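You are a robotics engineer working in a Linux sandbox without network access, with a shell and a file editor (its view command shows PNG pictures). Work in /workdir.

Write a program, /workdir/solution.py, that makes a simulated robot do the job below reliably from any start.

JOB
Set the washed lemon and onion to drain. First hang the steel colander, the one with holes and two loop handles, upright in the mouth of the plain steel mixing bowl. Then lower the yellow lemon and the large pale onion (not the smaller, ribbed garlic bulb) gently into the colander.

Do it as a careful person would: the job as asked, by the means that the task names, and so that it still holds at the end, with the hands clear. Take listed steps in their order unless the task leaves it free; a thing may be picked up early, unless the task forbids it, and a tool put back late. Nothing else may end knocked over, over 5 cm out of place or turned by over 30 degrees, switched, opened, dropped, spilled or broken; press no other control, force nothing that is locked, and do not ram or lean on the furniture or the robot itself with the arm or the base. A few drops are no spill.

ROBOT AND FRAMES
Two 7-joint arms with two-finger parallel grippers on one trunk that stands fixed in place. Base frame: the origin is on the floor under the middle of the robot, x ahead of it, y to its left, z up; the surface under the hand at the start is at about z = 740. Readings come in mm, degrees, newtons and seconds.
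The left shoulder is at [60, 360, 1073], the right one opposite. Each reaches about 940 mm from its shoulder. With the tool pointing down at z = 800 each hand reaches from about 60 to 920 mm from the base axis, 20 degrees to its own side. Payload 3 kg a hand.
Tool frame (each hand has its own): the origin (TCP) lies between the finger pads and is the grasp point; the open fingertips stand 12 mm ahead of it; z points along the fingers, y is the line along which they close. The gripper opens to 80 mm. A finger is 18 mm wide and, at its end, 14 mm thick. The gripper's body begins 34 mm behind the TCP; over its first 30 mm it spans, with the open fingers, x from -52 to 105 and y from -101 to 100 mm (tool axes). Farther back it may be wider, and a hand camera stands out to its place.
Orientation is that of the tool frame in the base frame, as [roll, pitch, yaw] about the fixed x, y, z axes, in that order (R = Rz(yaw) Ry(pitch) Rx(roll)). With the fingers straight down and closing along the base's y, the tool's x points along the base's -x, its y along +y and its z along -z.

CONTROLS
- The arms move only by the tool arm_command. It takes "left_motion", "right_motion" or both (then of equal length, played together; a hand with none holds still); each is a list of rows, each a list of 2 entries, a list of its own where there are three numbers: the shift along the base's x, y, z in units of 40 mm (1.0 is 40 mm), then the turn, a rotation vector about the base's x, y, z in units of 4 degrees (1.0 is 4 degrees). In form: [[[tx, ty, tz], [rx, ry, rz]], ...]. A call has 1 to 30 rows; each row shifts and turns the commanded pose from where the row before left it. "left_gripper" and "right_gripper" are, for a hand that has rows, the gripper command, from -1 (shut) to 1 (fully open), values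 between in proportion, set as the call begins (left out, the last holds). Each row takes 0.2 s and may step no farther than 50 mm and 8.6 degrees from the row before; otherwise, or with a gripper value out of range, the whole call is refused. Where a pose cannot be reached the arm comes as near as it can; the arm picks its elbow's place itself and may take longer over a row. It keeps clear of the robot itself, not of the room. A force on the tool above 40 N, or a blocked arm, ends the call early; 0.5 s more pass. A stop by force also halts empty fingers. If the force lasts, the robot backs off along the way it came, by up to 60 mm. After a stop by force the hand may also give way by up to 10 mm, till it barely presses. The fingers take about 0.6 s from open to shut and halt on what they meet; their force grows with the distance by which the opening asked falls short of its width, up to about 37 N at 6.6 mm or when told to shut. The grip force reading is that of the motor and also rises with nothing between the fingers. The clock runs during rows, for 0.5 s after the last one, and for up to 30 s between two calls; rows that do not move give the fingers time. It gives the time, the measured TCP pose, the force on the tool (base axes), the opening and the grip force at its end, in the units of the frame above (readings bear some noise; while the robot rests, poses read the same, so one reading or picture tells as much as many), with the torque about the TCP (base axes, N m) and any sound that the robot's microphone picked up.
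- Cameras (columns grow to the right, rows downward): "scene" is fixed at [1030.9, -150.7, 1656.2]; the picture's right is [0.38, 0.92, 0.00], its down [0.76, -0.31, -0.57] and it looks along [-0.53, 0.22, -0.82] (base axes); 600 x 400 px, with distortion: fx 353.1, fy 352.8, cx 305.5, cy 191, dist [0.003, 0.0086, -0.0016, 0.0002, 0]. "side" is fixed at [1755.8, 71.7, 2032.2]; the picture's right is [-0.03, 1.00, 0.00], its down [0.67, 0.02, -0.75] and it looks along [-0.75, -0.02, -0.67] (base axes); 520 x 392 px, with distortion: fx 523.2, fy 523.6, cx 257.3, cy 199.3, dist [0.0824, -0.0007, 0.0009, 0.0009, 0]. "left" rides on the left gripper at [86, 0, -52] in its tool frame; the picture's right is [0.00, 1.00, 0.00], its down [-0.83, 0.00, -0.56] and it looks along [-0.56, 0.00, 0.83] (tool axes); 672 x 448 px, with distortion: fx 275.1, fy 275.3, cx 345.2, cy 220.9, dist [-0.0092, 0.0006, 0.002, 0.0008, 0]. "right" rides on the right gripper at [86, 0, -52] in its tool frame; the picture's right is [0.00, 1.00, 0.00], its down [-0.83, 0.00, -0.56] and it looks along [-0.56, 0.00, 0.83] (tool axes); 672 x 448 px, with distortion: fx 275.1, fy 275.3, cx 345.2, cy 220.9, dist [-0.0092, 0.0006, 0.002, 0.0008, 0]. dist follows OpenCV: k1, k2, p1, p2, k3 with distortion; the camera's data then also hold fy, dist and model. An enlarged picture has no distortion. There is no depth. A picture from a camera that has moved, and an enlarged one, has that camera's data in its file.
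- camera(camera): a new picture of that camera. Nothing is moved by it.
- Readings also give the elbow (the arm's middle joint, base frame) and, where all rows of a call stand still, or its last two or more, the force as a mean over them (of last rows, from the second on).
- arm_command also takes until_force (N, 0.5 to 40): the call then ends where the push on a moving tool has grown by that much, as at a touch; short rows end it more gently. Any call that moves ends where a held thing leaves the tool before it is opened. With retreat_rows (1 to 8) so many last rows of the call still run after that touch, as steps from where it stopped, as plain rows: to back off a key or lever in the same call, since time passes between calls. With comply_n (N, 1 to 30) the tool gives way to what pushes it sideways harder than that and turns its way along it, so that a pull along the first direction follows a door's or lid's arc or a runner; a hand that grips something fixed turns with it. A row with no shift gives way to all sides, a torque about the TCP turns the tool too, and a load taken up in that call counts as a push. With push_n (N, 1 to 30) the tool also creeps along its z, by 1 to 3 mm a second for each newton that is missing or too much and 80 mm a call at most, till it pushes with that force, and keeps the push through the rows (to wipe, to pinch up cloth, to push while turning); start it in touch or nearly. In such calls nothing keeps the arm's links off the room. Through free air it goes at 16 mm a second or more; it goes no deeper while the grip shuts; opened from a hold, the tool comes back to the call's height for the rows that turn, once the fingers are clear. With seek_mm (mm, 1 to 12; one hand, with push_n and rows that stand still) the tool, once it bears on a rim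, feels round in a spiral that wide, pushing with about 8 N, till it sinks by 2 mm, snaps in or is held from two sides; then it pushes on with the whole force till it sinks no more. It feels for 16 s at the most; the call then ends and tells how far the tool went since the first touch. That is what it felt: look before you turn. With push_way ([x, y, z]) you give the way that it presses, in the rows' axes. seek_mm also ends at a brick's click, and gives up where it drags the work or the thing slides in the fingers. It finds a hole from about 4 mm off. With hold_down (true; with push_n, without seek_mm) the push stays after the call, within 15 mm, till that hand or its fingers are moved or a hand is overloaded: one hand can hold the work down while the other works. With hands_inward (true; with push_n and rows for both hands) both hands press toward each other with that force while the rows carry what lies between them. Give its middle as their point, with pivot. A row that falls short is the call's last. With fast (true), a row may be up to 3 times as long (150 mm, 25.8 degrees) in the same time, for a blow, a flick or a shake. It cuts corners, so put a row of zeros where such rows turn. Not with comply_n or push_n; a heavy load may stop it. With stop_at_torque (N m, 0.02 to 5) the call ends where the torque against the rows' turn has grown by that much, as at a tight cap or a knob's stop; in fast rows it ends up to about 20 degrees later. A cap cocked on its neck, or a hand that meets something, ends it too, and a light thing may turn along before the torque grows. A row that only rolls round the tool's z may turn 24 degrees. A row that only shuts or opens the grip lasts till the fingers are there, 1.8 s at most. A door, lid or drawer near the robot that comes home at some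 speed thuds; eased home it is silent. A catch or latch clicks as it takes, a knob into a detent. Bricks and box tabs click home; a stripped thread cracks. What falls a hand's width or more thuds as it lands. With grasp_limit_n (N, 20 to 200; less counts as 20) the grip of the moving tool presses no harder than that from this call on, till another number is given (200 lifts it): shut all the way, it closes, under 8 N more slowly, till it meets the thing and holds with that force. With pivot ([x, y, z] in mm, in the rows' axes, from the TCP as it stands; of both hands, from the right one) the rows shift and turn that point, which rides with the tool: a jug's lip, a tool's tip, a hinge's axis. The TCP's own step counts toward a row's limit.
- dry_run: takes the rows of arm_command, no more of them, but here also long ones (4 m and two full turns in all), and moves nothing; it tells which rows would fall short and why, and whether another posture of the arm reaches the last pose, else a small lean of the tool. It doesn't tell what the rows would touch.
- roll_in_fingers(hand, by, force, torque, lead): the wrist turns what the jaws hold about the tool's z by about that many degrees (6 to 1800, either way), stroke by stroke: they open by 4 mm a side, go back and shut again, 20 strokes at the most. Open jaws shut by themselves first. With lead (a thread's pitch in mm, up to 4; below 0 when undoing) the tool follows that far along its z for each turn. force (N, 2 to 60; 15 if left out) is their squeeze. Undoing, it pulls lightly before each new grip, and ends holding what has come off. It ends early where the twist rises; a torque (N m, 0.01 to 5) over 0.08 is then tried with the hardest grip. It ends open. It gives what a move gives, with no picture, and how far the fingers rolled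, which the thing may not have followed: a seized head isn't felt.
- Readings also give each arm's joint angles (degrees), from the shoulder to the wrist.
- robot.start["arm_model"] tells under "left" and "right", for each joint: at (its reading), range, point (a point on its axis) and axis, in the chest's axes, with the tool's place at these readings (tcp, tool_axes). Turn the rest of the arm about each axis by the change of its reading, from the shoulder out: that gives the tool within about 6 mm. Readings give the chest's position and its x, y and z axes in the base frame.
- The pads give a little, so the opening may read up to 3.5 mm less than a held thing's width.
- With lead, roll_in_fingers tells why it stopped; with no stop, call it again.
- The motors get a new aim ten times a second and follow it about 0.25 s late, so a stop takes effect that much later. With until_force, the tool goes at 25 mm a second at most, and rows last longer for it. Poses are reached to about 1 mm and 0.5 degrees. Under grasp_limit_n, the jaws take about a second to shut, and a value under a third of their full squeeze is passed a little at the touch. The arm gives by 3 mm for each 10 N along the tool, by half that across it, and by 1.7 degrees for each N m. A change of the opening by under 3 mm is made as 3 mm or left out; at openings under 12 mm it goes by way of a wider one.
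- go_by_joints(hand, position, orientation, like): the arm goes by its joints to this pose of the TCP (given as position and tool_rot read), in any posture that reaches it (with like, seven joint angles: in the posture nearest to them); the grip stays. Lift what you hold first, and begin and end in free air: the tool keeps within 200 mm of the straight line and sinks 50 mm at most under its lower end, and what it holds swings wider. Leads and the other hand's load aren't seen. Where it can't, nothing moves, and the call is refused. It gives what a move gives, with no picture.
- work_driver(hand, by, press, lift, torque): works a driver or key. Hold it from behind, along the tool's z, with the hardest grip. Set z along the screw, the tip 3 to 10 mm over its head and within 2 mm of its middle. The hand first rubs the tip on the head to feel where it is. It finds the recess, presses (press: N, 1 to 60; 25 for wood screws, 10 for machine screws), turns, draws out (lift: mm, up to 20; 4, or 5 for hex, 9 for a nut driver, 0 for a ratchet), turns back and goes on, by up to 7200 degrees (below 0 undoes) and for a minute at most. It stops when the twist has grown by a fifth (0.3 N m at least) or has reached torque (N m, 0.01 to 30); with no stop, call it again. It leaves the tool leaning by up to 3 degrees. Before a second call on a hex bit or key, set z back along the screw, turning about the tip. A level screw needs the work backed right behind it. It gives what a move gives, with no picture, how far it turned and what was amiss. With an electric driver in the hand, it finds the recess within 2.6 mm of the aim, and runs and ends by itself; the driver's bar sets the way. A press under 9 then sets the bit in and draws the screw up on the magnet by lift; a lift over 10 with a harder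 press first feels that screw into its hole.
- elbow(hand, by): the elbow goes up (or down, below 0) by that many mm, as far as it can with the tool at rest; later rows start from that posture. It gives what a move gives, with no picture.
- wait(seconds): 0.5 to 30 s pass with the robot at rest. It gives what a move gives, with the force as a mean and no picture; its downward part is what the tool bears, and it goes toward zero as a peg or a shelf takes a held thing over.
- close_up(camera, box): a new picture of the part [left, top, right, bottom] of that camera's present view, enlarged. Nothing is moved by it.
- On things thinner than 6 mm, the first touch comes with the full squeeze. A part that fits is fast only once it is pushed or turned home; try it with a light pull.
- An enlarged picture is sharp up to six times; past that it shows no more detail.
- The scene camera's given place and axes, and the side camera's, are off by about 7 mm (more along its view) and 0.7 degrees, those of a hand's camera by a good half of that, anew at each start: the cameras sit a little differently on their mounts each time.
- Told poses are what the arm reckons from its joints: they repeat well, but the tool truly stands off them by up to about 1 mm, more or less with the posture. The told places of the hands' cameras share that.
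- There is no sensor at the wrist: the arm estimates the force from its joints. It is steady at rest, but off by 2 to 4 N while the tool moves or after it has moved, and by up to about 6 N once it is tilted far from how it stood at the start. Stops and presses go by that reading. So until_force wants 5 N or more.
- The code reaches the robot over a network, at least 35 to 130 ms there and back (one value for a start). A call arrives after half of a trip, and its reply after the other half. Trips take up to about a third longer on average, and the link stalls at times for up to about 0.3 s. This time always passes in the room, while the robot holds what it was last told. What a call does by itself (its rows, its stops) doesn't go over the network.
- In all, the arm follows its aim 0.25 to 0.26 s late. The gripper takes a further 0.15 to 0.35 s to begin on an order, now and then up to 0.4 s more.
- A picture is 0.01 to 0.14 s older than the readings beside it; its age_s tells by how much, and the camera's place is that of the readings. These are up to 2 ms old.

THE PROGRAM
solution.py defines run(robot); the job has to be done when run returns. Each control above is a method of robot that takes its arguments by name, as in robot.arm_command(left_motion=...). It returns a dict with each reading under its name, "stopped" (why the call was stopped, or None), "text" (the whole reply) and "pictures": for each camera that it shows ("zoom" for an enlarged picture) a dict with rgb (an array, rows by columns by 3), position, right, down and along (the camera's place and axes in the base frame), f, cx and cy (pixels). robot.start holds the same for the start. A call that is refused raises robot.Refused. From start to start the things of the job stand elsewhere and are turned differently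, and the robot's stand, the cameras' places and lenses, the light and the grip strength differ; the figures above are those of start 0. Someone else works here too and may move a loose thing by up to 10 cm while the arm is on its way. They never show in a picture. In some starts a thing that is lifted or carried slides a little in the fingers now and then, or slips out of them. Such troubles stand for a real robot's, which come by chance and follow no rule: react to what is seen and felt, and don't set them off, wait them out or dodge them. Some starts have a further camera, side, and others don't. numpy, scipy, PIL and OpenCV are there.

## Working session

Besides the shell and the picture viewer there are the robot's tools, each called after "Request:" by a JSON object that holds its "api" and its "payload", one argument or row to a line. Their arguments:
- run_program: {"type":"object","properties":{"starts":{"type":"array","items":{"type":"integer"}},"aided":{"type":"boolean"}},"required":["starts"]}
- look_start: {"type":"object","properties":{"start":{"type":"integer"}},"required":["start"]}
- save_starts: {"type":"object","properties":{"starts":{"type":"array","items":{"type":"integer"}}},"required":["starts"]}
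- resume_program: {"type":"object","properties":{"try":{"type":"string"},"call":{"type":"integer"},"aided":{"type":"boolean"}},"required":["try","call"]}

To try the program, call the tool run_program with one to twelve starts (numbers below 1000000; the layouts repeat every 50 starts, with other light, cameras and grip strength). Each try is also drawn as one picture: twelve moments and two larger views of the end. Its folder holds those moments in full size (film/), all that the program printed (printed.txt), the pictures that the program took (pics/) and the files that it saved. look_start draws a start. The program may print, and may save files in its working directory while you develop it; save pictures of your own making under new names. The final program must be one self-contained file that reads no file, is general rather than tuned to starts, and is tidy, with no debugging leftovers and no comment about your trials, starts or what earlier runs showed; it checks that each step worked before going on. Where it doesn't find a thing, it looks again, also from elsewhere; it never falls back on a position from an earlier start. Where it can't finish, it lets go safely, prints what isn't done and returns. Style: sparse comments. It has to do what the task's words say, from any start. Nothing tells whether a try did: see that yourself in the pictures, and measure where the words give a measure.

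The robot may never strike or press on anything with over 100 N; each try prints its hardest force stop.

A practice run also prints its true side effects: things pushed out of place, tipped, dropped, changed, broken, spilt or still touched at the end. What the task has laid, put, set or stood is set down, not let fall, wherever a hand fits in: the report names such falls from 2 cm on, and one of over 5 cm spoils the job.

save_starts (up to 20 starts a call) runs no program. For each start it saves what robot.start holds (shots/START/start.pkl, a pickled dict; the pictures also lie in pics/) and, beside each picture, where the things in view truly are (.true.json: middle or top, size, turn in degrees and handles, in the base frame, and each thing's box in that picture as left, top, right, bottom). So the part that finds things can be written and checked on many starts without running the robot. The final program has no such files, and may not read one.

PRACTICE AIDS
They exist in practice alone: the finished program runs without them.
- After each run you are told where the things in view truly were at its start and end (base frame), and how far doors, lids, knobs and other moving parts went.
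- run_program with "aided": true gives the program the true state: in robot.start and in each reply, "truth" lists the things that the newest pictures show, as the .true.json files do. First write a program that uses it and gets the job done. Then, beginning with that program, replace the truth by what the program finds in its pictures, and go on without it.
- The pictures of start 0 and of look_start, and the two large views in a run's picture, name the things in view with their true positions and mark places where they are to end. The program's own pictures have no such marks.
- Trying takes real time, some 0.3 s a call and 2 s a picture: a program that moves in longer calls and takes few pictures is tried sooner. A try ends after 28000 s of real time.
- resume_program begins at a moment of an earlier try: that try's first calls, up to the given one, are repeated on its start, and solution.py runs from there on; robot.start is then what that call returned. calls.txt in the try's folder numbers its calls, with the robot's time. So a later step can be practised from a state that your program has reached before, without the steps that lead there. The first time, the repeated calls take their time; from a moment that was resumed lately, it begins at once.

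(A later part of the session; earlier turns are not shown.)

```bash
cd /workdir && ls && wc -l src/* && cat build.sh && cat src/1_head.py
```

```text
build.sh
dev
old
pics
runs
shots
solution.py
src
start0
view
  194 src/1_head.py
  351 src/2_vision.py
  154 src/3_hand.py
  148 src/4_plan.py
  252 src/5_job.py
 1099 total
#!/bin/bash
# build.sh [dev]
cd /workdir
python3 - "$@" <<'PY'
import glob,sys
s='\n\n\n'.join(open(f).read().strip('\n') for f in sorted(glob.glob('src/*.py')))+'\n'
if 'dev' in sys.argv: s+=open('dev/spy.py').read()+''.join(a+'\n' for a in sys.argv[2:])
open('solution.py','w').write(s); compile(s,'solution.py','exec'); print(len(s.splitlines()),'lines')
PY
"""Hang the colander in the mixing bowl, then lower the lemon and the onion into it.

Lengths are in mm and angles in degrees, in the base frame unless said otherwise.
A pose is a pair of position and rotation matrix.
"""
from dataclasses import dataclass, field, replace
from functools import cached_property
from itertools import islice, product

import cv2
import numpy as np
from scipy.optimize import least_squares
from scipy.spatial.transform import Rotation

TABLE = 740.0
UP = np.array([0.0, 0.0, 1.0])
DOWN = np.diag([-1.0, 1.0, -1.0])
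ORIGIN = (np.zeros(3), np.eye(3))

# How high a thing's reference point is over the table that it stands on.
HEIGHTS = {"colander": 111.5, "bowl": 109.5, "lemon": 28.2, "onion": 29.0}
# Vessels, as (radius, height over the rim). The lip is the inner edge of the rim's flange.
LIPS = {"colander": (101.3, -2.1), "bowl": (107.7, -3.3)}
WALLS = {"colander": np.array([(0, -92.5), (46, -92.5), (54, -89.5), (65, -80.5), (74.5, -70), (82, -59.5),
                               (89, -45), (94, -29.5), (97, -16.5), (99.5, -2.5), (104.5, -1)]),
         "bowl": np.array([(78, -80), (93, -60), (102, -40), (107, -20), (112.5, -1)])}
WALL_SLOPE = 12.0
HANDLE = np.array([(104, -30), (116, -29), (127, -26), (132, -19), (132, -6),
                   (132, 6), (132, 19), (127, 26), (116, 29), (104, 30)])
NESTED_RISE = 13.5
HANG_DIP = 2.5
MOST_TILT = 9.0
# Fruit: half axes, and the least and most yellowness, redness and brightness against the table top.
FRUITS = {"lemon": np.array([40.0, 29.0, 27.5]), "onion": np.array([36.8, 36.8, 32.0])}
HUES = {"lemon": ((0.6, 0.03, -0.9), (3.0, 0.42, 1.0)), "onion": ((0.17, 0.02, -0.75), (0.55, 0.18, 1.0))}
# The least and most opening that shows a thing is held, and the squeeze in N.
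GRIPS = {"colander": (1.2, 12, 200), "lemon": (42, 72, 20), "onion": (60, 78.5, 28)}
# How far back from a grip the hand stops for another look.
STAGES = {"colander": (130, 36, 0), "lemon": (120, 55, 0), "onion": (120, 55, 0)}
# Where the left camera stands and what it looks at in a search, with heights over the table. The right one mirrors it.
LOOKOUTS = [((500, 220, 520), (560, 220, 0)), ((630, 190, 450), (780, 190, 0)),
            ((480, 480, 460), (600, 620, 0)), ((420, 300, 400), (600, 0, 0))]
TRIES = 6

# How far a fit may shift and turn a thing, along and about x, y and z.
STANDING = np.array([50, 50, 0.5, 0.1, 0.1, 0.1])
ROUGH = np.array([50, 50, 4, 0.5, 0.5, 0.1])
LOOSE = np.array([30, 30, 10, 12, 12, 0.1])
PINCHED = np.array([5, 2, 5, 20, 15, 0.2])
LYING = np.array([30, 30, 0.5, 0.5, 0.5, 60])
CRADLED = np.array([30, 30, 4, 0.5, 0.5, 60])
GRIPPED = np.array([10, 2, 10, 1, 20, 10])

# The hand behind its fingers, as x, y and z ranges in the tool frame.
HAND_BOXES = [((-19, 19), (-95, 95), (-44, -34)), ((-20, 20), (-102, 102), (-111, -43)),
              ((-27, 27), (-50, 50), (-111, -50)), ((-52, -27), (-16, 16), (-88, -48)),
              ((72, 106), (-13, 13), (-80, -46))]
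WRIST_BOX = ((-46, 46), (-46, 46), (-260, -105))
WRIST_RANGE = (235.0, 716.0)
WRIST_TURN = 140.0
CAMERA_MOUNT = np.array([86.0, 0.0, -52.0])
OPEN_PADS = np.array([(0.8, 44.8, 1.6), (0.8, -44.8, 1.6)])


class Unfinished(Exception):
    """A step can't be done."""


def unit(v):
    return v / np.linalg.norm(v, axis=-1, keepdims=True)


def turn(axis, angle):
    return Rotation.from_euler(axis, angle, degrees=True).as_matrix()


def spin(vector):
    return Rotation.from_rotvec(vector, degrees=True).as_matrix()


def spin_of(matrix):
    return Rotation.from_matrix(matrix).as_rotvec(degrees=True)


def heading(angle):
    a = np.radians(angle)
    return np.stack([np.cos(a), np.sin(a), 0 * a], -1)


def bearing(v):
    return np.degrees(np.arctan2(v[1], v[0]))


def wrap(angle, period=360.0):
    return (angle + period / 2) % period - period / 2


def flat(v):
    return np.hypot(v[..., 0], v[..., 1])


def swing(axis):
    """The shortest rotation vector that takes the vertical to this axis."""
    about = np.cross(UP, axis)
    sine = np.linalg.norm(about)
    return about / max(sine, 1e-9) * np.degrees(np.arctan2(sine, axis[2]))


def angle_between(rotation, other):
    return np.linalg.norm(spin_of(rotation @ other.T))


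def alike(pose, other, distance, angle):
    return np.linalg.norm(pose[0] - other[0]) < distance and angle_between(pose[1], other[1]) < angle


def corners(box, pose):
    return pose[0] + np.array(list(product(*box))) @ pose[1].T


def finger_boxes(opening):
    inner = opening / 2
    finger = [((-9, 9), (inner, inner + 14), (-6, 12)), ((-10, 10), (inner + 6, inner + 20), (-22, -6)),
              ((-10, 10), (inner + 12, inner + 26), (-34, -20))]
    return np.array(finger + [(x, (-y[1], -y[0]), z) for x, y, z in finger], float)


def hand_boxes(opening):
    return np.vstack([HAND_BOXES, finger_boxes(opening)])


@dataclass
class Thing:
    """A vessel by the middle of its rim, or a fruit by its middle.

    The colander's handles and the lemon's long axis lie along the frame's x.
    The score tells how much of its outline a fit found, from 0 to 1.
    """
    kind: str
    centre: np.ndarray
    frame: np.ndarray = field(default_factory=lambda: np.eye(3))
    score: float = 0.0

    @property
    def tilt(self):
        return np.linalg.norm(swing(self.frame[:, 2]))

    @property
    def rise(self):
        return self.centre[2] - TABLE - HEIGHTS[self.kind]

    def distance(self, other):
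        return np.linalg.norm(self.centre - other.centre)

    def place(self, points):
        return self.centre + points @ self.frame.T

    def ring(self, radius, height, angles):
        return self.place(radius * heading(angles) + height * UP)

    def outline(self, eye, angles):
        """Points on a vessel's lip, or on the edge of a fruit as seen from the eye."""
        if self.kind in LIPS:
            return self.ring(*LIPS[self.kind], angles)
        shape = self.frame * FRUITS[self.kind] @ self.frame.T
        eye = np.linalg.solve(shape, eye - self.centre)
        square = max(eye @ eye, 1.1)
        circle = heading(angles) @ spin(swing(unit(eye))).T * np.sqrt(1 - 1 / square) + eye / square
        return self.centre + circle @ shape

    def carried(self, begin, end):
        """Where the thing is once a frame fixed to it has gone from one pose to the other."""
        rotation = end[1] @ begin[1].T
        return replace(self, centre=end[0] + rotation @ (self.centre - begin[0]), frame=rotation @ self.frame)

    def nudged(self, change, pivot=None):
        """Shifted and turned by six numbers, in the pivot's axes or about its own middle."""
        origin, axes = pivot or (self.centre, np.eye(3))
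        return self.carried((origin, axes), (origin + axes @ change[:3], axes @ spin(change[3:])))

    def surface(self):
        if self.kind in FRUITS:
            circle = heading(np.arange(0, 360, 15.0))
            ball = np.vstack([np.cos(a) * circle + np.sin(a) * UP for a in np.radians(range(-75, 76, 25))])
            return self.place(ball * (FRUITS[self.kind] + [3, 0, 2]))
        points = [self.ring(radius + 2, height + 1, np.arange(0, 360, 4.0)) for radius, height in WALLS[self.kind]]
        if self.kind == "colander":
            loop = np.c_[HANDLE, np.zeros(len(HANDLE))]
            points.append(self.place(np.vstack([loop, -loop])))
        return np.vstack(points)


def standing(kind, place):
    return Thing(kind, np.array([place[0], place[1], TABLE + HEIGHTS[kind]]))
```

```bash
cd /workdir && cat src/2_*.py
```

```text
def sample(image, pixels):
    rows = pixels.reshape(-1, pixels.shape[-2], 2).astype(np.float32)
    values = cv2.remap(image, rows[..., 0], rows[..., 1], cv2.INTER_LINEAR, borderMode=cv2.BORDER_REPLICATE)
    return values.reshape(pixels.shape[:-1] + image.shape[2:])


def blur(image, sigma):
    return cv2.GaussianBlur(image, (0, 0), sigma)


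def soften(misses, scale):
    """Residuals under which a least-squares fit pays little heed to outliers."""
    return scale * np.sign(misses) * np.sqrt(np.log1p((misses / scale) ** 2))


def peaks(scores, count, spacing):
    """(row, column) of the highest local maxima."""
    tops = np.argwhere((scores > 0) & (scores == cv2.dilate(scores, np.ones((spacing, spacing), np.uint8))))
    return tops[np.argsort(-scores[tuple(tops.T)])[:count]]


def plane_grid(centre, frame, reach, pitch):
    ticks = np.arange(-reach, reach + pitch / 2, pitch)
    return centre + np.stack(np.meshgrid(ticks, ticks), -1) @ frame[:, :2].T


@dataclass
class Camera:
    """What is learnt about a hand's camera.

    That is its place in the tool frame, its turn on the mount, the hues in which it sees the table top,
    and the brightest that each pixel has been while the fingers were open.
    """
    mount: np.ndarray = field(default_factory=CAMERA_MOUNT.copy)
    twist: np.ndarray = field(default_factory=lambda: np.eye(3))
    white: np.ndarray | None = None
    brightest: np.ndarray | float = 0.0
    calibrated: bool = False


class View:
    """A picture from a hand's camera, with the fingers masked out."""

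    def __init__(self, picture, camera, pose, opening):
        self.camera, self.pose = camera, pose
        self.rgb = np.asarray(picture["rgb"], np.float32)
        self.told_axes = np.array([picture["right"], picture["down"], picture["along"]], float)
        self.focal, self.middle = picture["f"], np.array([picture["cx"], picture["cy"]])
        self.dist = np.array(picture.get("dist", [0.0] * 4)[:4])
        self.grey = blur(self.rgb.mean(2), 0.6) + 25
        self.mask = np.zeros(self.grey.shape, np.float32)
        self.mask[2:-2, 2:-2] = 1
        if opening > 79:
            camera.brightest = np.maximum(camera.brightest, self.rgb.max(2))
        for box in finger_boxes(opening):
            self.hide(corners(box + [-2, 2], pose))

    @property
    def position(self):
        return self.pose[0] + self.pose[1] @ self.camera.mount

    @property
    def axes(self):
        return self.camera.twist @ self.told_axes

    def distort(self, plane):
        k1, k2, p1, p2 = self.dist
        square = (plane ** 2).sum(-1, keepdims=True)
        return plane * (1 + k1 * square + k2 * square ** 2 + 2 * plane @ [[p2], [p1]]) + square * [p2, p1]

    def project(self, points):
        local = (points - self.position) @ self.axes.T
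        plane = np.clip(local[..., :2] / np.maximum(local[..., 2:], 1e-3), -3, 3)
        return self.middle + self.focal * self.distort(plane)

    def rays(self, pixels):
        plane = (pixels - self.middle) / self.focal
        plane = 2 * plane - self.distort(plane)
        return unit(plane @ self.axes[:2] + self.axes[2])

    def on_level(self, pixels, height):
        rays = self.rays(pixels)
        return self.position + rays * (height - self.position[2]) / np.minimum(rays[..., 2:], -0.05)

    def hide(self, points):
        cv2.fillConvexPoly(self.mask, cv2.convexHull(self.project(points).astype(np.int32)), 0)
        return self

    def shows(self, pixels):
        return sample(self.mask, pixels) > 0.99

    @cached_property
    def hues(self):
        """Yellowness, redness and brightness as logarithms, against the bare table top."""
        red, green, blue = cv2.split(np.log(blur(self.rgb, 0.8) + 10))
        hues = np.dstack([(red + green) / 2 - blue, red - green, green])
        if self.camera.white is None:
            pixels = self.project(plane_grid(np.array([660, self.position[1], TABLE]), np.eye(3), 240, 8))
            table = sample(hues, pixels)[self.shows(pixels)]
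            self.camera.white = np.median(table[table[:, 0] <= np.percentile(table[:, 0], 35)], 0)
        return hues - self.camera.white


def find_pads(view):
    """The pixels of the two open finger pads, which alone stay dark in all views, or None."""
    brightest = blur(view.camera.brightest, 0.7)
    found = []
    for left, top in view.project(view.pose[0] + OPEN_PADS @ view.pose[1].T).astype(int) - 80:
        patch = brightest[top:top + 160, left:left + 160]
        dark = (patch < 1.65 * cv2.boxFilter(patch, -1, (25, 41)).min()).astype(np.uint8)
        _, _, stats, middles = cv2.connectedComponentsWithStats(cv2.morphologyEx(dark, cv2.MORPH_OPEN, np.ones((7, 7))))
        found += [middle + (left, top) for (_, _, width, height, area), middle in zip(stats[1:], middles[1:])
                  if 58 < height < 92 and 0.62 < width / height < 0.95 and 0.44 < area / height ** 2 < 0.66][:1]
    return np.array(found) if len(found) == 2 else None


def find_edges(view, thing, reach):
    """Edges within reach of the thing's expected outline.

    Gives their angles round the outline, their pixels and normals, and the share of the outline in view.
    Offsets along the normals count in pixels, or in mm where those are the larger.
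    """
    angles = np.arange(0, 360, 3.0)
    before, pixels, after = (view.project(thing.outline(view.position, angles + step)) for step in (-1, 0, 1))
    along = unit(after - before + 1e-9)
    normals = along[:, ::-1] * [-1, 1]
    sizes = np.clip(view.focal / ((thing.outline(view.position, angles) - view.position) @ view.axes[2]), 1, 4)[:, None]
    offsets = np.arange(-reach - 1, reach + 1.1, 0.5)
    lines = pixels[:, None] + offsets[:, None] * (normals * sizes)[:, None]
    if thing.kind in LIPS:
        grey = np.median([sample(view.grey, lines + step * along[:, None]) for step in (-4, -2, 0, 2, 4)], 0)
        contrast = np.maximum(grey[:, 4:] - grey[:, :-4], 0) / grey.mean(1, keepdims=True)
    else:
        hues = np.mean([sample(view.hues, lines + step * (along * sizes)[:, None]) for step in (-1.5, 0, 1.5)], 0)
        hues = np.minimum(hues, 0.6) * [2, 2, 0.7]
        contrast = np.linalg.norm(hues[:, 4:] - hues[:, :-4], axis=-1)
    offsets = offsets[2:-2]
    best = (np.sqrt(contrast) * np.exp(-(offsets / reach) ** 2 / 2)).argmax(1)
    shown = view.shows(lines).all(1)
    found = shown & (contrast[np.arange(len(best)), best] > 0.1)
    pixels = pixels + offsets[best, None] * normals * sizes
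    return angles[found], pixels[found], (normals / sizes)[found], shown.mean()


def fruit_coloured(view, kind, pixels):
    hues, (least, most) = sample(view.hues, pixels), HUES[kind]
    return ((hues > least) & (hues < most)).all(-1)


def edge_misses(views, edges, thing):
    return np.concatenate([((view.project(thing.outline(view.position, angles)) - pixels) * normals).sum(1)
                           for view, (angles, pixels, normals, _) in zip(views, edges)])


def fit(views, guess, freedom, pivot=None, change=(0, 0, 0, 0, 0, 0)):
    """Fit a thing's outline to the views, setting out from the guess as nudged by change."""
    def misses(change):
        return np.r_[soften(edge_misses(views, edges, guess.nudged(change, pivot)), reach / 4) / 3, change / freedom]

    change = np.array(change, float)
    for reach in (12, 8, 5, 4) if guess.kind in LIPS else (8, 6, 4, 4):
        edges = [find_edges(view, guess.nudged(change, pivot), reach) for view in views]
        change = least_squares(misses, change, max_nfev=6).x
    thing = guess.nudged(change, pivot)
    edges = [find_edges(view, thing, 5) for view in views]
    matched = abs(edge_misses(views, edges, thing)) < (1.4 if thing.kind in LIPS else 2.0)
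    thing.score = matched.sum() / 120 / max(sum(edge[3] for edge in edges), 0.2)
    if thing.kind in FRUITS:
        pixels = views[0].project(thing.place(plane_grid(*ORIGIN, 0.5, 0.1) * FRUITS[thing.kind]))
        shown = views[0].shows(pixels)
        thing.score *= min(1.0, (fruit_coloured(views[0], thing.kind, pixels) & shown).sum() / max(0.8 * shown.sum(), 20))
    return thing


def best_of(things):
    return max(things, key=lambda thing: thing.score)


def rim_places(view, guess, reach):
    """The likeliest places for a rim like the guess, in its plane and within reach of it."""
    radius = LIPS[guess.kind][0]
    grid = plane_grid(guess.centre, guess.frame, reach + 120, 2.0)
    spokes = plane_grid(*ORIGIN, 120, 2.0) / radius
    ring = np.exp(-((flat(spokes) - 1) / 0.025) ** 2)
    ring /= ring.sum()
    pixels = view.project(grid)
    slopes, mask = np.gradient(blur(np.log(sample(view.grey, pixels)), 0.8))[::-1], view.shows(pixels) * 1.0
    weight = mask / (np.hypot(*slopes) + 0.05)
    votes = sum(cv2.filter2D(slopes[i] * weight, -1, ring * spokes[..., i]) for i in (0, 1))
    scores = (votes / (cv2.filter2D(mask, -1, ring) + 0.25))[60:-60, 60:-60]
    return [replace(guess, centre=grid[row + 60, column + 60]) for row, column in peaks(scores, 4, 15)]


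def is_steel(view, vessel):
    pixels = view.project(np.vstack([vessel.ring(radius, 0, np.arange(0, 360, 6.0)) for radius in (70, 80, 90)]))
    inside = sample(view.hues, pixels)[view.shows(pixels)]
    return len(inside) > 0 and np.median(abs(inside[:, :2]).sum(1)) < 0.28


def has_holes(view, vessel):
    floor = plane_grid(vessel.place(-92 * UP), vessel.frame, 20, 1.0)
    shade = np.log(sample(view.grey, view.project(floor)))
    return np.std(shade - blur(shade, 3)) > 0.012


def with_handles(views, colander):
    """The colander, turned about its axis to where the wire handles are seen."""
    steps = np.linspace(0.7, len(HANDLE) - 1.7, 30)
    wire = np.stack([np.interp(steps, range(len(HANDLE)), column) for column in HANDLE.T], -1)
    normals = unit(np.gradient(wire, axis=0))[:, ::-1] * [-1, 1]
    strips = np.dstack([wire[:, None] + np.arange(-4, 5)[:, None] * normals[:, None], np.full((30, 9), -2.0)])
    points = colander.place(np.array([strips @ turn("z", angle).T for angle in range(0, 360, 2)]))
    scores = 0
    for view in views:
        pixels = view.project(points)
        colours = np.log(sample(view.rgb, pixels) + 25)
        bends = 2 * colours[:, :, 2:-2] - colours[:, :, :-4] - colours[:, :, 4:]
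        ridges = np.log(np.linalg.norm(bends, axis=-1).max(2) + 0.02)
        scores = scores + (np.minimum(ridges - np.median(ridges), 1.5) * view.shows(pixels).all(2)).sum(1)
    return replace(colander, frame=colander.frame @ turn("z", 2 * (scores[:90] + scores[90:]).argmax()))


def spot_fruit(view, guess, reach, freedom):
    """The fruit of the guess's kind that best fits the view, about level with the guess and within reach of it."""
    grid = plane_grid(guess.centre, np.eye(3), reach + 60, 2.0)
    pixels = view.project(grid)
    coloured = (fruit_coloured(view, guess.kind, pixels) & view.shows(pixels)) * 1.0
    radius = FRUITS[guess.kind].mean() / 2
    scores = (blur(coloured, 0.6 * radius) - blur(coloured, radius) - 0.08)[30:-30, 30:-30]
    fits = [fit([view], Thing(guess.kind, grid[row + 30, column + 30], turn("z", angle)), freedom)
            for row, column in peaks(scores, 5, 15) for angle in ((0, 60, 120) if guess.kind == "lemon" else (0,))]
    return best_of(fits + [replace(guess, score=0.0)])


def sightings(view, guess, reach):
    """What looks like the guess and stands on the table within reach of it, the likeliest first."""
    if guess.kind in FRUITS:
        things = [spot_fruit(view, guess, reach, LYING)]
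    else:
        things = [fit([view], place, ROUGH) for place in rim_places(view, guess, reach)]
        things = [replace(thing, score=thing.score * is_steel(view, thing) * (1 - abs(thing.rise) / 100)
                          * (1 if has_holes(view, thing) == (guess.kind == "colander") else 0.75)) for thing in things]
    return sorted((thing for thing in things if thing.score > 0.5), key=lambda thing: -thing.score)


def likeliest(view, lead, reach):
    """What comes nearest to the lead's look within reach of it, or None."""
    if lead.kind in FRUITS:
        things = sightings(view, standing(lead.kind, lead.centre), reach)
    else:
        things = [fit([view], place, ROUGH) for place in rim_places(view, replace(lead, frame=np.eye(3)), reach)]
    return best_of(things) if things else None


def calibrate(views, guess):
    """Fit the camera's mount to its open pads and to a standing vessel as seen in differently turned views."""
    view, camera = views[0], views[0].camera
    rims = [best_of(fit([each], place, ROUGH) for place in [guess, *rim_places(each, guess, 30)]) for each in views]
    edges = [find_edges(each, rim, 4) for each, rim in zip(views, rims)]
    pads = find_pads(view)

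    def misses(values):
        camera.twist, camera.mount = spin(values[:3]), CAMERA_MOUNT + values[3:6]
        rim_misses = edge_misses(views, edges, standing(guess.kind, guess.centre[:2] + values[6:]))
        pad_misses = [] if pads is None else view.project(view.pose[0] + OPEN_PADS @ view.pose[1].T) - pads
        return np.r_[soften(rim_misses, 2) / 4, 2 * np.ravel(pad_misses), values[:3] / 0.5, values[3:6] / 4]

    if min(rim.score for rim in rims) > 0.8:
        camera.calibrated = (misses(least_squares(misses, np.zeros(8)).x) ** 2).sum() < 100
        if not camera.calibrated:
            misses(np.zeros(8))


def recognise(views, guess, in_bowl):
    """The thing as fitted to several views, or None if they don't bear the guess out."""
    if guess.kind in FRUITS:
        fruit = fit(views, guess, CRADLED)
        if abs(fruit.rise) < 8:
            fruit = fit(views, guess, LYING)
        return fruit if fruit.score > 0.65 and -8 < fruit.rise < 30 else None
    colander = guess.kind == "colander"
    vessel = fit(views, standing(guess.kind, guess.centre), STANDING)
    if colander and vessel.score < 0.85:
        vessel = best_of([vessel] + [fit(views, guess, LOOSE, change=np.r_[0, 0, 0, tilt * heading(angle)])
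                                     for tilt, angle in product((4, 12, 24), range(0, 360, 60))])
    # Fruit in the colander tints its steel.
    steel = in_bowl or is_steel(views[0], vessel)
    if vessel.score < 0.7 or vessel.rise < -6 or not steel or has_holes(views[0], vessel) != colander:
        return None
    return with_handles(views, vessel) if colander else vessel


def fruit_in(views, colander):
    found = []
    for kind in FRUITS:
        guesses = [spot_fruit(view, Thing(kind, colander.centre - 60 * UP), 70, CRADLED) for view in views[:2]]
        fruit = best_of(guesses)
        if fruit.score > 0.45 and flat(fruit.centre - colander.centre) < 75:
            found.append(fruit)
    return found


def slid(view, load, pose):
    """The load anew if it is seen to have slid in the fingers, or None."""
    if load.kind in FRUITS:
        found = fit([view], load, GRIPPED, pose)
        return found if found.score > 0.6 and found.distance(load) > 8 else None
    found = fit([view], load, PINCHED, pose)
    if found.score < 0.85:
        found = best_of([found] + [fit([view], load, PINCHED, pose, (0, 0, 0, sag, roll, 0))
                                   for sag, roll in product(range(-27, 28, 9), (-12, 0, 12))])
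    return found if found.score > 0.7 and 5 < angle_between(found.frame, load.frame) < 40 else None


def refit(view, vessel):
    return best_of(fit([view], vessel, STANDING, change=np.r_[8 * heading(angle), 0, 0, 0]) for angle in range(0, 360, 60))


def in_place(view, vessel):
    found = refit(view, vessel)
    return found.score > 0.6 and found.distance(vessel) < (8 if vessel.kind == "bowl" else 4)


def drift(own, side, vessel, high):
    """How far the vessel has moved over the table, or None if it isn't seen.

    The view from the side finds it anywhere, but roughly. The carrying hand's own is exact while it is high up.
    """
    rough = best_of([refit(side, vessel)] + [fit([side], place, STANDING) for place in rim_places(side, vessel, 130)])
    exact = refit(own, rough if rough.score > 0.65 else vessel)
    if exact.score > 0.85 and (high or rough.score <= 0.65):
        found, tolerance = exact, 4 if high else 12
    elif rough.score > 0.65:
        found, tolerance = rough, 12
    else:
        return None
    return (found.centre - vessel.centre) * [1, 1, 0] * (found.distance(vessel) > tolerance)


def find_clutter(views, fruit):
    """The tops of the columns round the fruit through which no view sees the bare table top."""
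    feet = plane_grid(np.r_[fruit.centre[:2], TABLE], np.eye(3), 150, 10).reshape(-1, 3)
    feet = feet[flat(feet - fruit.centre) > 55]
    points = feet + np.arange(5, 130, 10)[:, None, None] * UP
    filled = np.ones(points.shape[:2], bool)
    for view in views:
        pixels = view.project(points)
        yellow, red, bright = np.moveaxis(sample(view.hues, pixels), -1, 0)
        filled &= ~(view.shows(pixels) & (abs(yellow) + abs(red) < 0.07) & (bright > -0.6))
    heights = 10 * filled.cumprod(0).sum(0)
    return (feet + heights[:, None] * UP)[heights > 0]
```

```bash
cd /workdir && cat src/3_*.py src/4_*.py
```

```text
def backed(pose, distance):
    return pose[0] - distance * pose[1][:, 2], pose[1]


def shifted(pose, shift):
    return pose[0] + shift, pose[1]


def camera_pose(eye, target, yaw):
    """The pose whose camera stands at eye and sees target clear of the fingers."""
    rotation = spin(swing(unit(eye - target))) @ turn("z", yaw) @ turn("y", 26) @ DOWN
    return eye - rotation @ CAMERA_MOUNT, rotation


class Hand:
    """One arm with its gripper and camera. pose is where the TCP is, aim where it was told to be."""

    def __init__(self, robot, name):
        self.robot, self.name, self.camera = robot, name, Camera()
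        self.side = 1 if name == "left" else -1
        start = robot.start
        joint = np.array(start["arm_model"][name]["point"][1])
        self.shoulder = np.array(start["chest position"]) + joint @ np.array(start["chest axes"])
        self.read(start)
        self.aim = self.pose
        self.held = self.taken_at = self.taken_width = None

    def read(self, reply):
        self.pose = np.array(reply[f"{self.name}_position"], float), turn("xyz", reply[f"{self.name}_tool_rot"])
        self.opening = reply[f"{self.name}_opening"]

    def look(self):
        return View(self.robot.camera(camera=self.name)["pictures"][self.name], self.camera, self.pose, self.opening)

    def mid_yaw(self, position):
        return bearing(position - self.shoulder) - 45 * self.side

    def split(self, pose):
        """A pose's yaw, within the wrist's range, its lean, and how far the yaw is off mid-range."""
        lean = swing(-pose[1][:, 2])
        off = wrap(bearing(spin(-lean) @ -pose[1][:, 0]) - self.mid_yaw(pose[0]))
        return self.mid_yaw(pose[0]) + off, lean, abs(off)

    def wrist(self, pose):
        along = pose[1][..., 2]
        flange = pose[0] - 207 * along
        back = self.shoulder - flange
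        return flange + 88 * unit(back - (back * along).sum(-1, keepdims=True) * along)

    def overreach(self, pose):
        """By how much the wrist would be too near to the shoulder or too far from it."""
        distance = np.linalg.norm(self.wrist(pose) - self.shoulder, axis=-1)
        return np.maximum(WRIST_RANGE[0] - distance, distance - WRIST_RANGE[1])

    def may_reach(self, pose):
        return self.overreach(pose) < 0 and self.split(pose)[2] < WRIST_TURN

    def rows(self, poses, step, step_angle, ease):
        rows, last = [], self.aim
        for goal in poses:
            begin = last
            (yaw0, lean0, _), (yaw1, lean1, _) = self.split(begin), self.split(goal)
            size = max(np.linalg.norm(goal[0] - begin[0]) / step,
                       (abs(yaw1 - yaw0) + np.linalg.norm(lean1 - lean0)) / step_angle)
            paces = np.ones(max(1, int(np.ceil(size))))
            if ease and size > 1:
                paces = np.r_[0.4, paces, 0.4]
            for s in np.cumsum(paces) / paces.sum():
                pose = (begin[0] + s * (goal[0] - begin[0]),
                        spin(lean0 + s * (lean1 - lean0)) @ turn("z", yaw0 + s * (yaw1 - yaw0)) @ DOWN)
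                rows.append([((pose[0] - last[0]) / 40).tolist(), (spin_of(pose[1] @ last[1].T) / 4).tolist()])
                last = pose
        return rows

    def reaches(self, *poses):
        if not all(self.may_reach(pose) for pose in poses):
            return False
        try:
            reply = self.robot.dry_run(**{f"{self.name}_motion": self.rows(poses, 400, 45, False)})
        except self.robot.Refused:
            return False
        return "fall short" not in reply["text"]

    def is_at(self, pose):
        return alike(self.pose, pose, 3, 2.5)

    def command(self, rows, opening=None, **options):
        if opening is not None:
            options[f"{self.name}_gripper"] = min(opening, 80) / 40 - 1
        reply = self.robot.arm_command(**{f"{self.name}_motion": rows}, **options)
        self.read(reply)
        if reply["stopped"]:
            self.aim = self.pose
        return not reply["stopped"]

    def move(self, *poses, step=35.0, **options):
        """Go through the poses; tells whether the last was reached without a stop."""
        for _ in range(2):
            rows = self.rows(poses, step, 7.5, "until_force" not in options)
            if not all(self.command(rows[first:first + 30], **options) for first in range(0, len(rows), 30)):
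                return False
            if self.is_at(poses[-1]):
                self.aim = poses[-1]
                return True
            self.aim, poses = self.pose, poses[-1:]
        return False

    def aloft(self, pose):
        """The pose raised into the free air over the things on the table."""
        height = TABLE + (255 if self.held and self.held.kind == "colander" else 200)
        return shifted(pose, max(0.0, height - pose[0][2]) * UP)

    def travel(self, pose, **options):
        way = [self.aloft(end) for end in (self.aim, pose) if self.aloft(end)[0][2] > end[0][2] + 5]
        return self.move(*way, pose, step=25 if self.held else 38, **options)

    def park(self):
        rest = self.shoulder + [320, 70 * self.side, 50], DOWN
        if not self.is_at(rest):
            self.travel(rest)

    def grip(self, opening, **options):
        self.command([[[0, 0, 0], [0, 0, 0]]] * 5, opening, **options)

    def take(self, thing):
        """Shut on a thing, given in the tool frame; open again if the opening shows that it isn't held."""
        opening = self.opening
        self.held, self.taken_at = thing, self.aim
        self.grip(0, grasp_limit_n=GRIPS[thing.kind][2])
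        self.taken_width = self.opening
        if not self.holds():
            self.held = None
            self.grip(opening)
        return self.holds()

    def holds(self):
        return self.held is not None and GRIPS[self.held.kind][0] < self.opening < GRIPS[self.held.kind][1]

    def load(self, pose=None):
        return self.held.carried(ORIGIN, pose or self.pose)

    def release_opening(self):
        return 26 if self.held.kind == "colander" else min(80, self.opening + 10)

    def release(self):
        self.grip(self.release_opening() if self.holds() else 40)
        self.held = None
        self.move(backed(self.aim, 30), step=8)

    def put_back(self):
        if self.holds():
            self.travel(shifted(self.taken_at, 60 * UP))
            self.move(shifted(self.aim, (self.taken_at[0][2] - self.aim[0][2]) * UP), step=3, until_force=5)
        self.release()
@dataclass(order=True)
class Plan:
    """A pose for a hand, with the opening for a grip or, for a release, how much lower it may feel its way."""
    cost: float
    pose: tuple = field(compare=False)
    opening: float = 0.0
    depth: float = 0.0


def strain(hand, pose):
    """A cost for coming near the ends of the arm's reach or of the wrist's turn."""
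    off = hand.split(pose)[2]
    return max(0, hand.overreach(pose) + 60) / 3 + off / 12 + max(0, off - 110)


def overhang(pose):
    """A cost for holding the colander by a side that is near the table's front edge."""
    return max(0.0, 480 - pose[0][0]) / 4


def box_edges(boxes, spacing):
    points = []
    for box in boxes:
        ticks = [np.linspace(low, high, int(np.ceil((high - low) / spacing)) + 1) for low, high in box]
        grid = np.stack(np.meshgrid(*ticks), -1).reshape(-1, 3)
        points.append(grid[((grid == box[:, 0]) | (grid == box[:, 1])).sum(1) >= 2])
    return np.vstack(points)


def hand_gaps(hand, pose, opening, points):
    """Each point's distance from the hand on its way in along its z, and from the forearm with its wrist motor."""
    boxes = np.vstack([hand_boxes(opening), [WRIST_BOX]])
    boxes[:, 2, 0] = -260
    local = ((points - pose[0]) @ pose[1])[:, None]
    beyond = np.maximum(boxes[..., 0] - local, local - boxes[..., 1])
    gaps = (np.linalg.norm(np.maximum(beyond, 0), axis=2) + np.minimum(beyond.max(2), 0)).min(1)
    wrist = hand.wrist(pose)
    forearm = unit(hand.shoulder + 150 * UP - wrist)
    motor = wrist + 80 * hand.side * unit(np.cross(forearm, pose[1][:, 2]))
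    for end, length in ((wrist, 300), (motor, 120)):
        nearest = end + np.clip((points - end) @ forearm, 0, length)[:, None] * forearm
        gaps = np.minimum(gaps, np.linalg.norm(points - nearest, axis=1) - 68)
    return gaps


def lowest(pose, opening):
    return pose[0][2] + (hand_boxes(opening) * pose[1][2][:, None]).min(2).sum(1).min()


def plan_pinches(hand, colander, bowl):
    """Pinches of the colander's wall, clear of its handles and with the flange behind the pads."""
    plans, solid = [], bowl.surface()
    for angle, flip in product(np.arange(0, 360, 10.0), (90, -90)):
        off_side = abs(wrap(angle - 90, 180))
        pose = (colander.ring(98.0, -11.5, angle),
                colander.frame @ turn("z", angle) @ turn("y", WALL_SLOPE) @ turn("z", flip) @ DOWN)
        if off_side > 50 or not hand.may_reach(pose) or lowest(pose, 36) < TABLE + 8:
            continue
        gap = min(hand_gaps(hand, pose, opening, solid).min() for opening in (36, 3))
        hangs = plan_hangs(hand, colander.carried(pose, ORIGIN), pose, bowl)
        if gap > 0 and hangs:
            cost = off_side / 2 + max(0, 30 - gap) - pose[0][2] + strain(hand, pose) + overhang(pose) + hangs[0].cost / 2
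            plans.append(Plan(cost, pose, opening=36))
    return sorted(plans)


def plan_hangs(hand, held, start, bowl):
    """Poses that hold the colander in the bowl's mouth, as low as the outer finger allows."""
    plans = []
    outward = unit(-held.centre @ held.frame * [1, 1, 0])
    dip = spin(HANG_DIP * np.cross(outward, UP))
    for angle in range(0, 360, 10):
        rotation = turn("z", angle) @ dip @ held.frame.T
        pose = (bowl.centre + NESTED_RISE * UP - rotation @ held.centre, rotation)
        pose = shifted(pose, max(0.0, bowl.centre[2] + 2 - lowest(pose, 3)) * UP)
        if hand.may_reach(pose):
            swivel = abs(hand.split(pose)[0] - hand.split(start)[0])
            plans.append(Plan(strain(hand, pose) + overhang(pose) + swivel / 4, pose))
    return sorted(plans)


def plan_grasps(hand, fruit, solid, clutter):
    """Grasps of a fruit round its widest part. For the onion the hand leans, to clear its pointed top."""
    solid = np.vstack([solid[flat(solid - fruit.centre) < 380][::2], solid[:1]])
    lemon = fruit.kind == "lemon"
    pitches = (-30, -15, 0, 12, 22, 30, 38) if lemon else (-44, -36, -30, 30, 35, 38)
    plans = []
    for yaw, pitch, roll in product(range(0, 360, 10), pitches, (0, -8, 8, -15, 15, -21, 21)):
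        if lemon:
            askew = abs(wrap(yaw - bearing(fruit.frame[:, 0]), 180))
            opening, depth = min(80, 74 + askew / 5), 1.0 + np.hypot(pitch, roll) / 15
            cost = askew ** 2 / 40 + abs(pitch) / 4 + abs(roll) / 2
        else:
            opening, depth = 80, np.interp(abs(pitch), (30, 35, 38), (9.0, 5.5, 4.5))
            cost = 3 * depth + abs(pitch - 10) / 6 + abs(roll) / 2
        rotation = turn("z", yaw) @ turn("y", pitch) @ turn("x", roll) @ DOWN
        pose = (fruit.centre - depth * rotation[:, 2], rotation)
        headroom = lowest(pose, opening) - TABLE - max(0.0, fruit.rise - 5)
        if cost > 80 or headroom < 2.5 or not hand.may_reach(pose):
            continue
        gap = hand_gaps(hand, pose, opening, solid).min()
        if gap > 2:
            cost += max(0, 15 - gap) ** 2 / 4 + max(0, 8 - headroom)
            cost += hand.split(pose)[2] / 12 + max(0, hand.overreach(pose) + 14)
            cost += 2 * np.sqrt(np.clip(8 - hand_gaps(hand, pose, opening, clutter), 0, 20).sum())
            plans.append(Plan(cost, pose, opening=opening))
    return sorted(plans)


def resting_heights(points, inside, margin):
    """How high sets of points must be lifted to clear the colander and the fruit inside, in its frame."""
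    ground = np.interp(flat(points) + margin, *WALLS["colander"].T) + margin
    for fruit in inside:
        half, turned = FRUITS[fruit.kind] + margin, turn("z", bearing(fruit.frame[:, 0]))
        cap = 1 - (((points - fruit.centre) @ turned[:, :2] / half[:2]) ** 2).sum(-1)
        ground = np.maximum(ground, np.where(cap > 0, fruit.centre[2] + half[2] * np.sqrt(abs(cap)), -np.inf))
    return (ground - points[..., 2]).max(-1)


def plan_releases(hand, colander, inside):
    """Poses that bring the held fruit lowest into the colander.

    The hand is as wide as the colander, so it has to lean: one end dips in, the other stays over the rim.
    A first fruit goes to one side, to leave room for the second.
    """
    inside = [fruit.carried((colander.centre, colander.frame), ORIGIN) for fruit in inside]
    body = box_edges(hand_boxes(hand.release_opening() + 5), 6) - hand.held.centre
    skin = hand.held.surface() - hand.held.centre
    mid_yaw = hand.mid_yaw(colander.centre) - bearing(colander.frame[:, 0])
    yaw_now = hand.split(hand.aim)[0] - hand.mid_yaw(colander.centre)
    limits = np.array([50, 50, WRIST_TURN - 20, 24, 24])
    random = np.random.default_rng(0)
    trials = random.uniform(-limits, limits, (2000, 5))
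    for spread in (0.12, 0.08, 0.05, 0.03, 0.02, 0.01):
        local = turn("ZXY", trials[:, 2:] + [mid_yaw, 0, 0]) @ DOWN
        places = np.c_[trials[:, :2], np.zeros(len(trials))]
        rest = resting_heights(places[:, None] + skin @ local.swapaxes(1, 2), inside, 0.0)
        limit = resting_heights(places[:, None] + body @ local.swapaxes(1, 2), inside, 3.0)
        middles = colander.place(places + np.outer(np.maximum(rest, limit), UP))
        rotations = colander.frame @ local
        positions = middles - rotations @ hand.held.centre
        costs = (middles[:, 2] + np.maximum(limit - rest, 0) / 4 + flat(trials[:, 3:]) / 10
                 + abs(trials[:, 2] - yaw_now) / 50 + np.maximum(hand.overreach((positions, rotations)) + 20, 0)
                 + (0 if inside else np.maximum(35 - flat(places), 0)))
        best = np.argsort(costs)[:60]
        trials = np.vstack([trials[best], np.repeat(trials[best], 8, 0) + spread * limits * random.normal(size=(480, 5))])
        trials = np.clip(trials, -limits, limits)
    return [Plan(costs[i], (positions[i], rotations[i]), depth=np.clip(rest[i] - limit[i] + 3, 3, 10)) for i in best[::6]]
```

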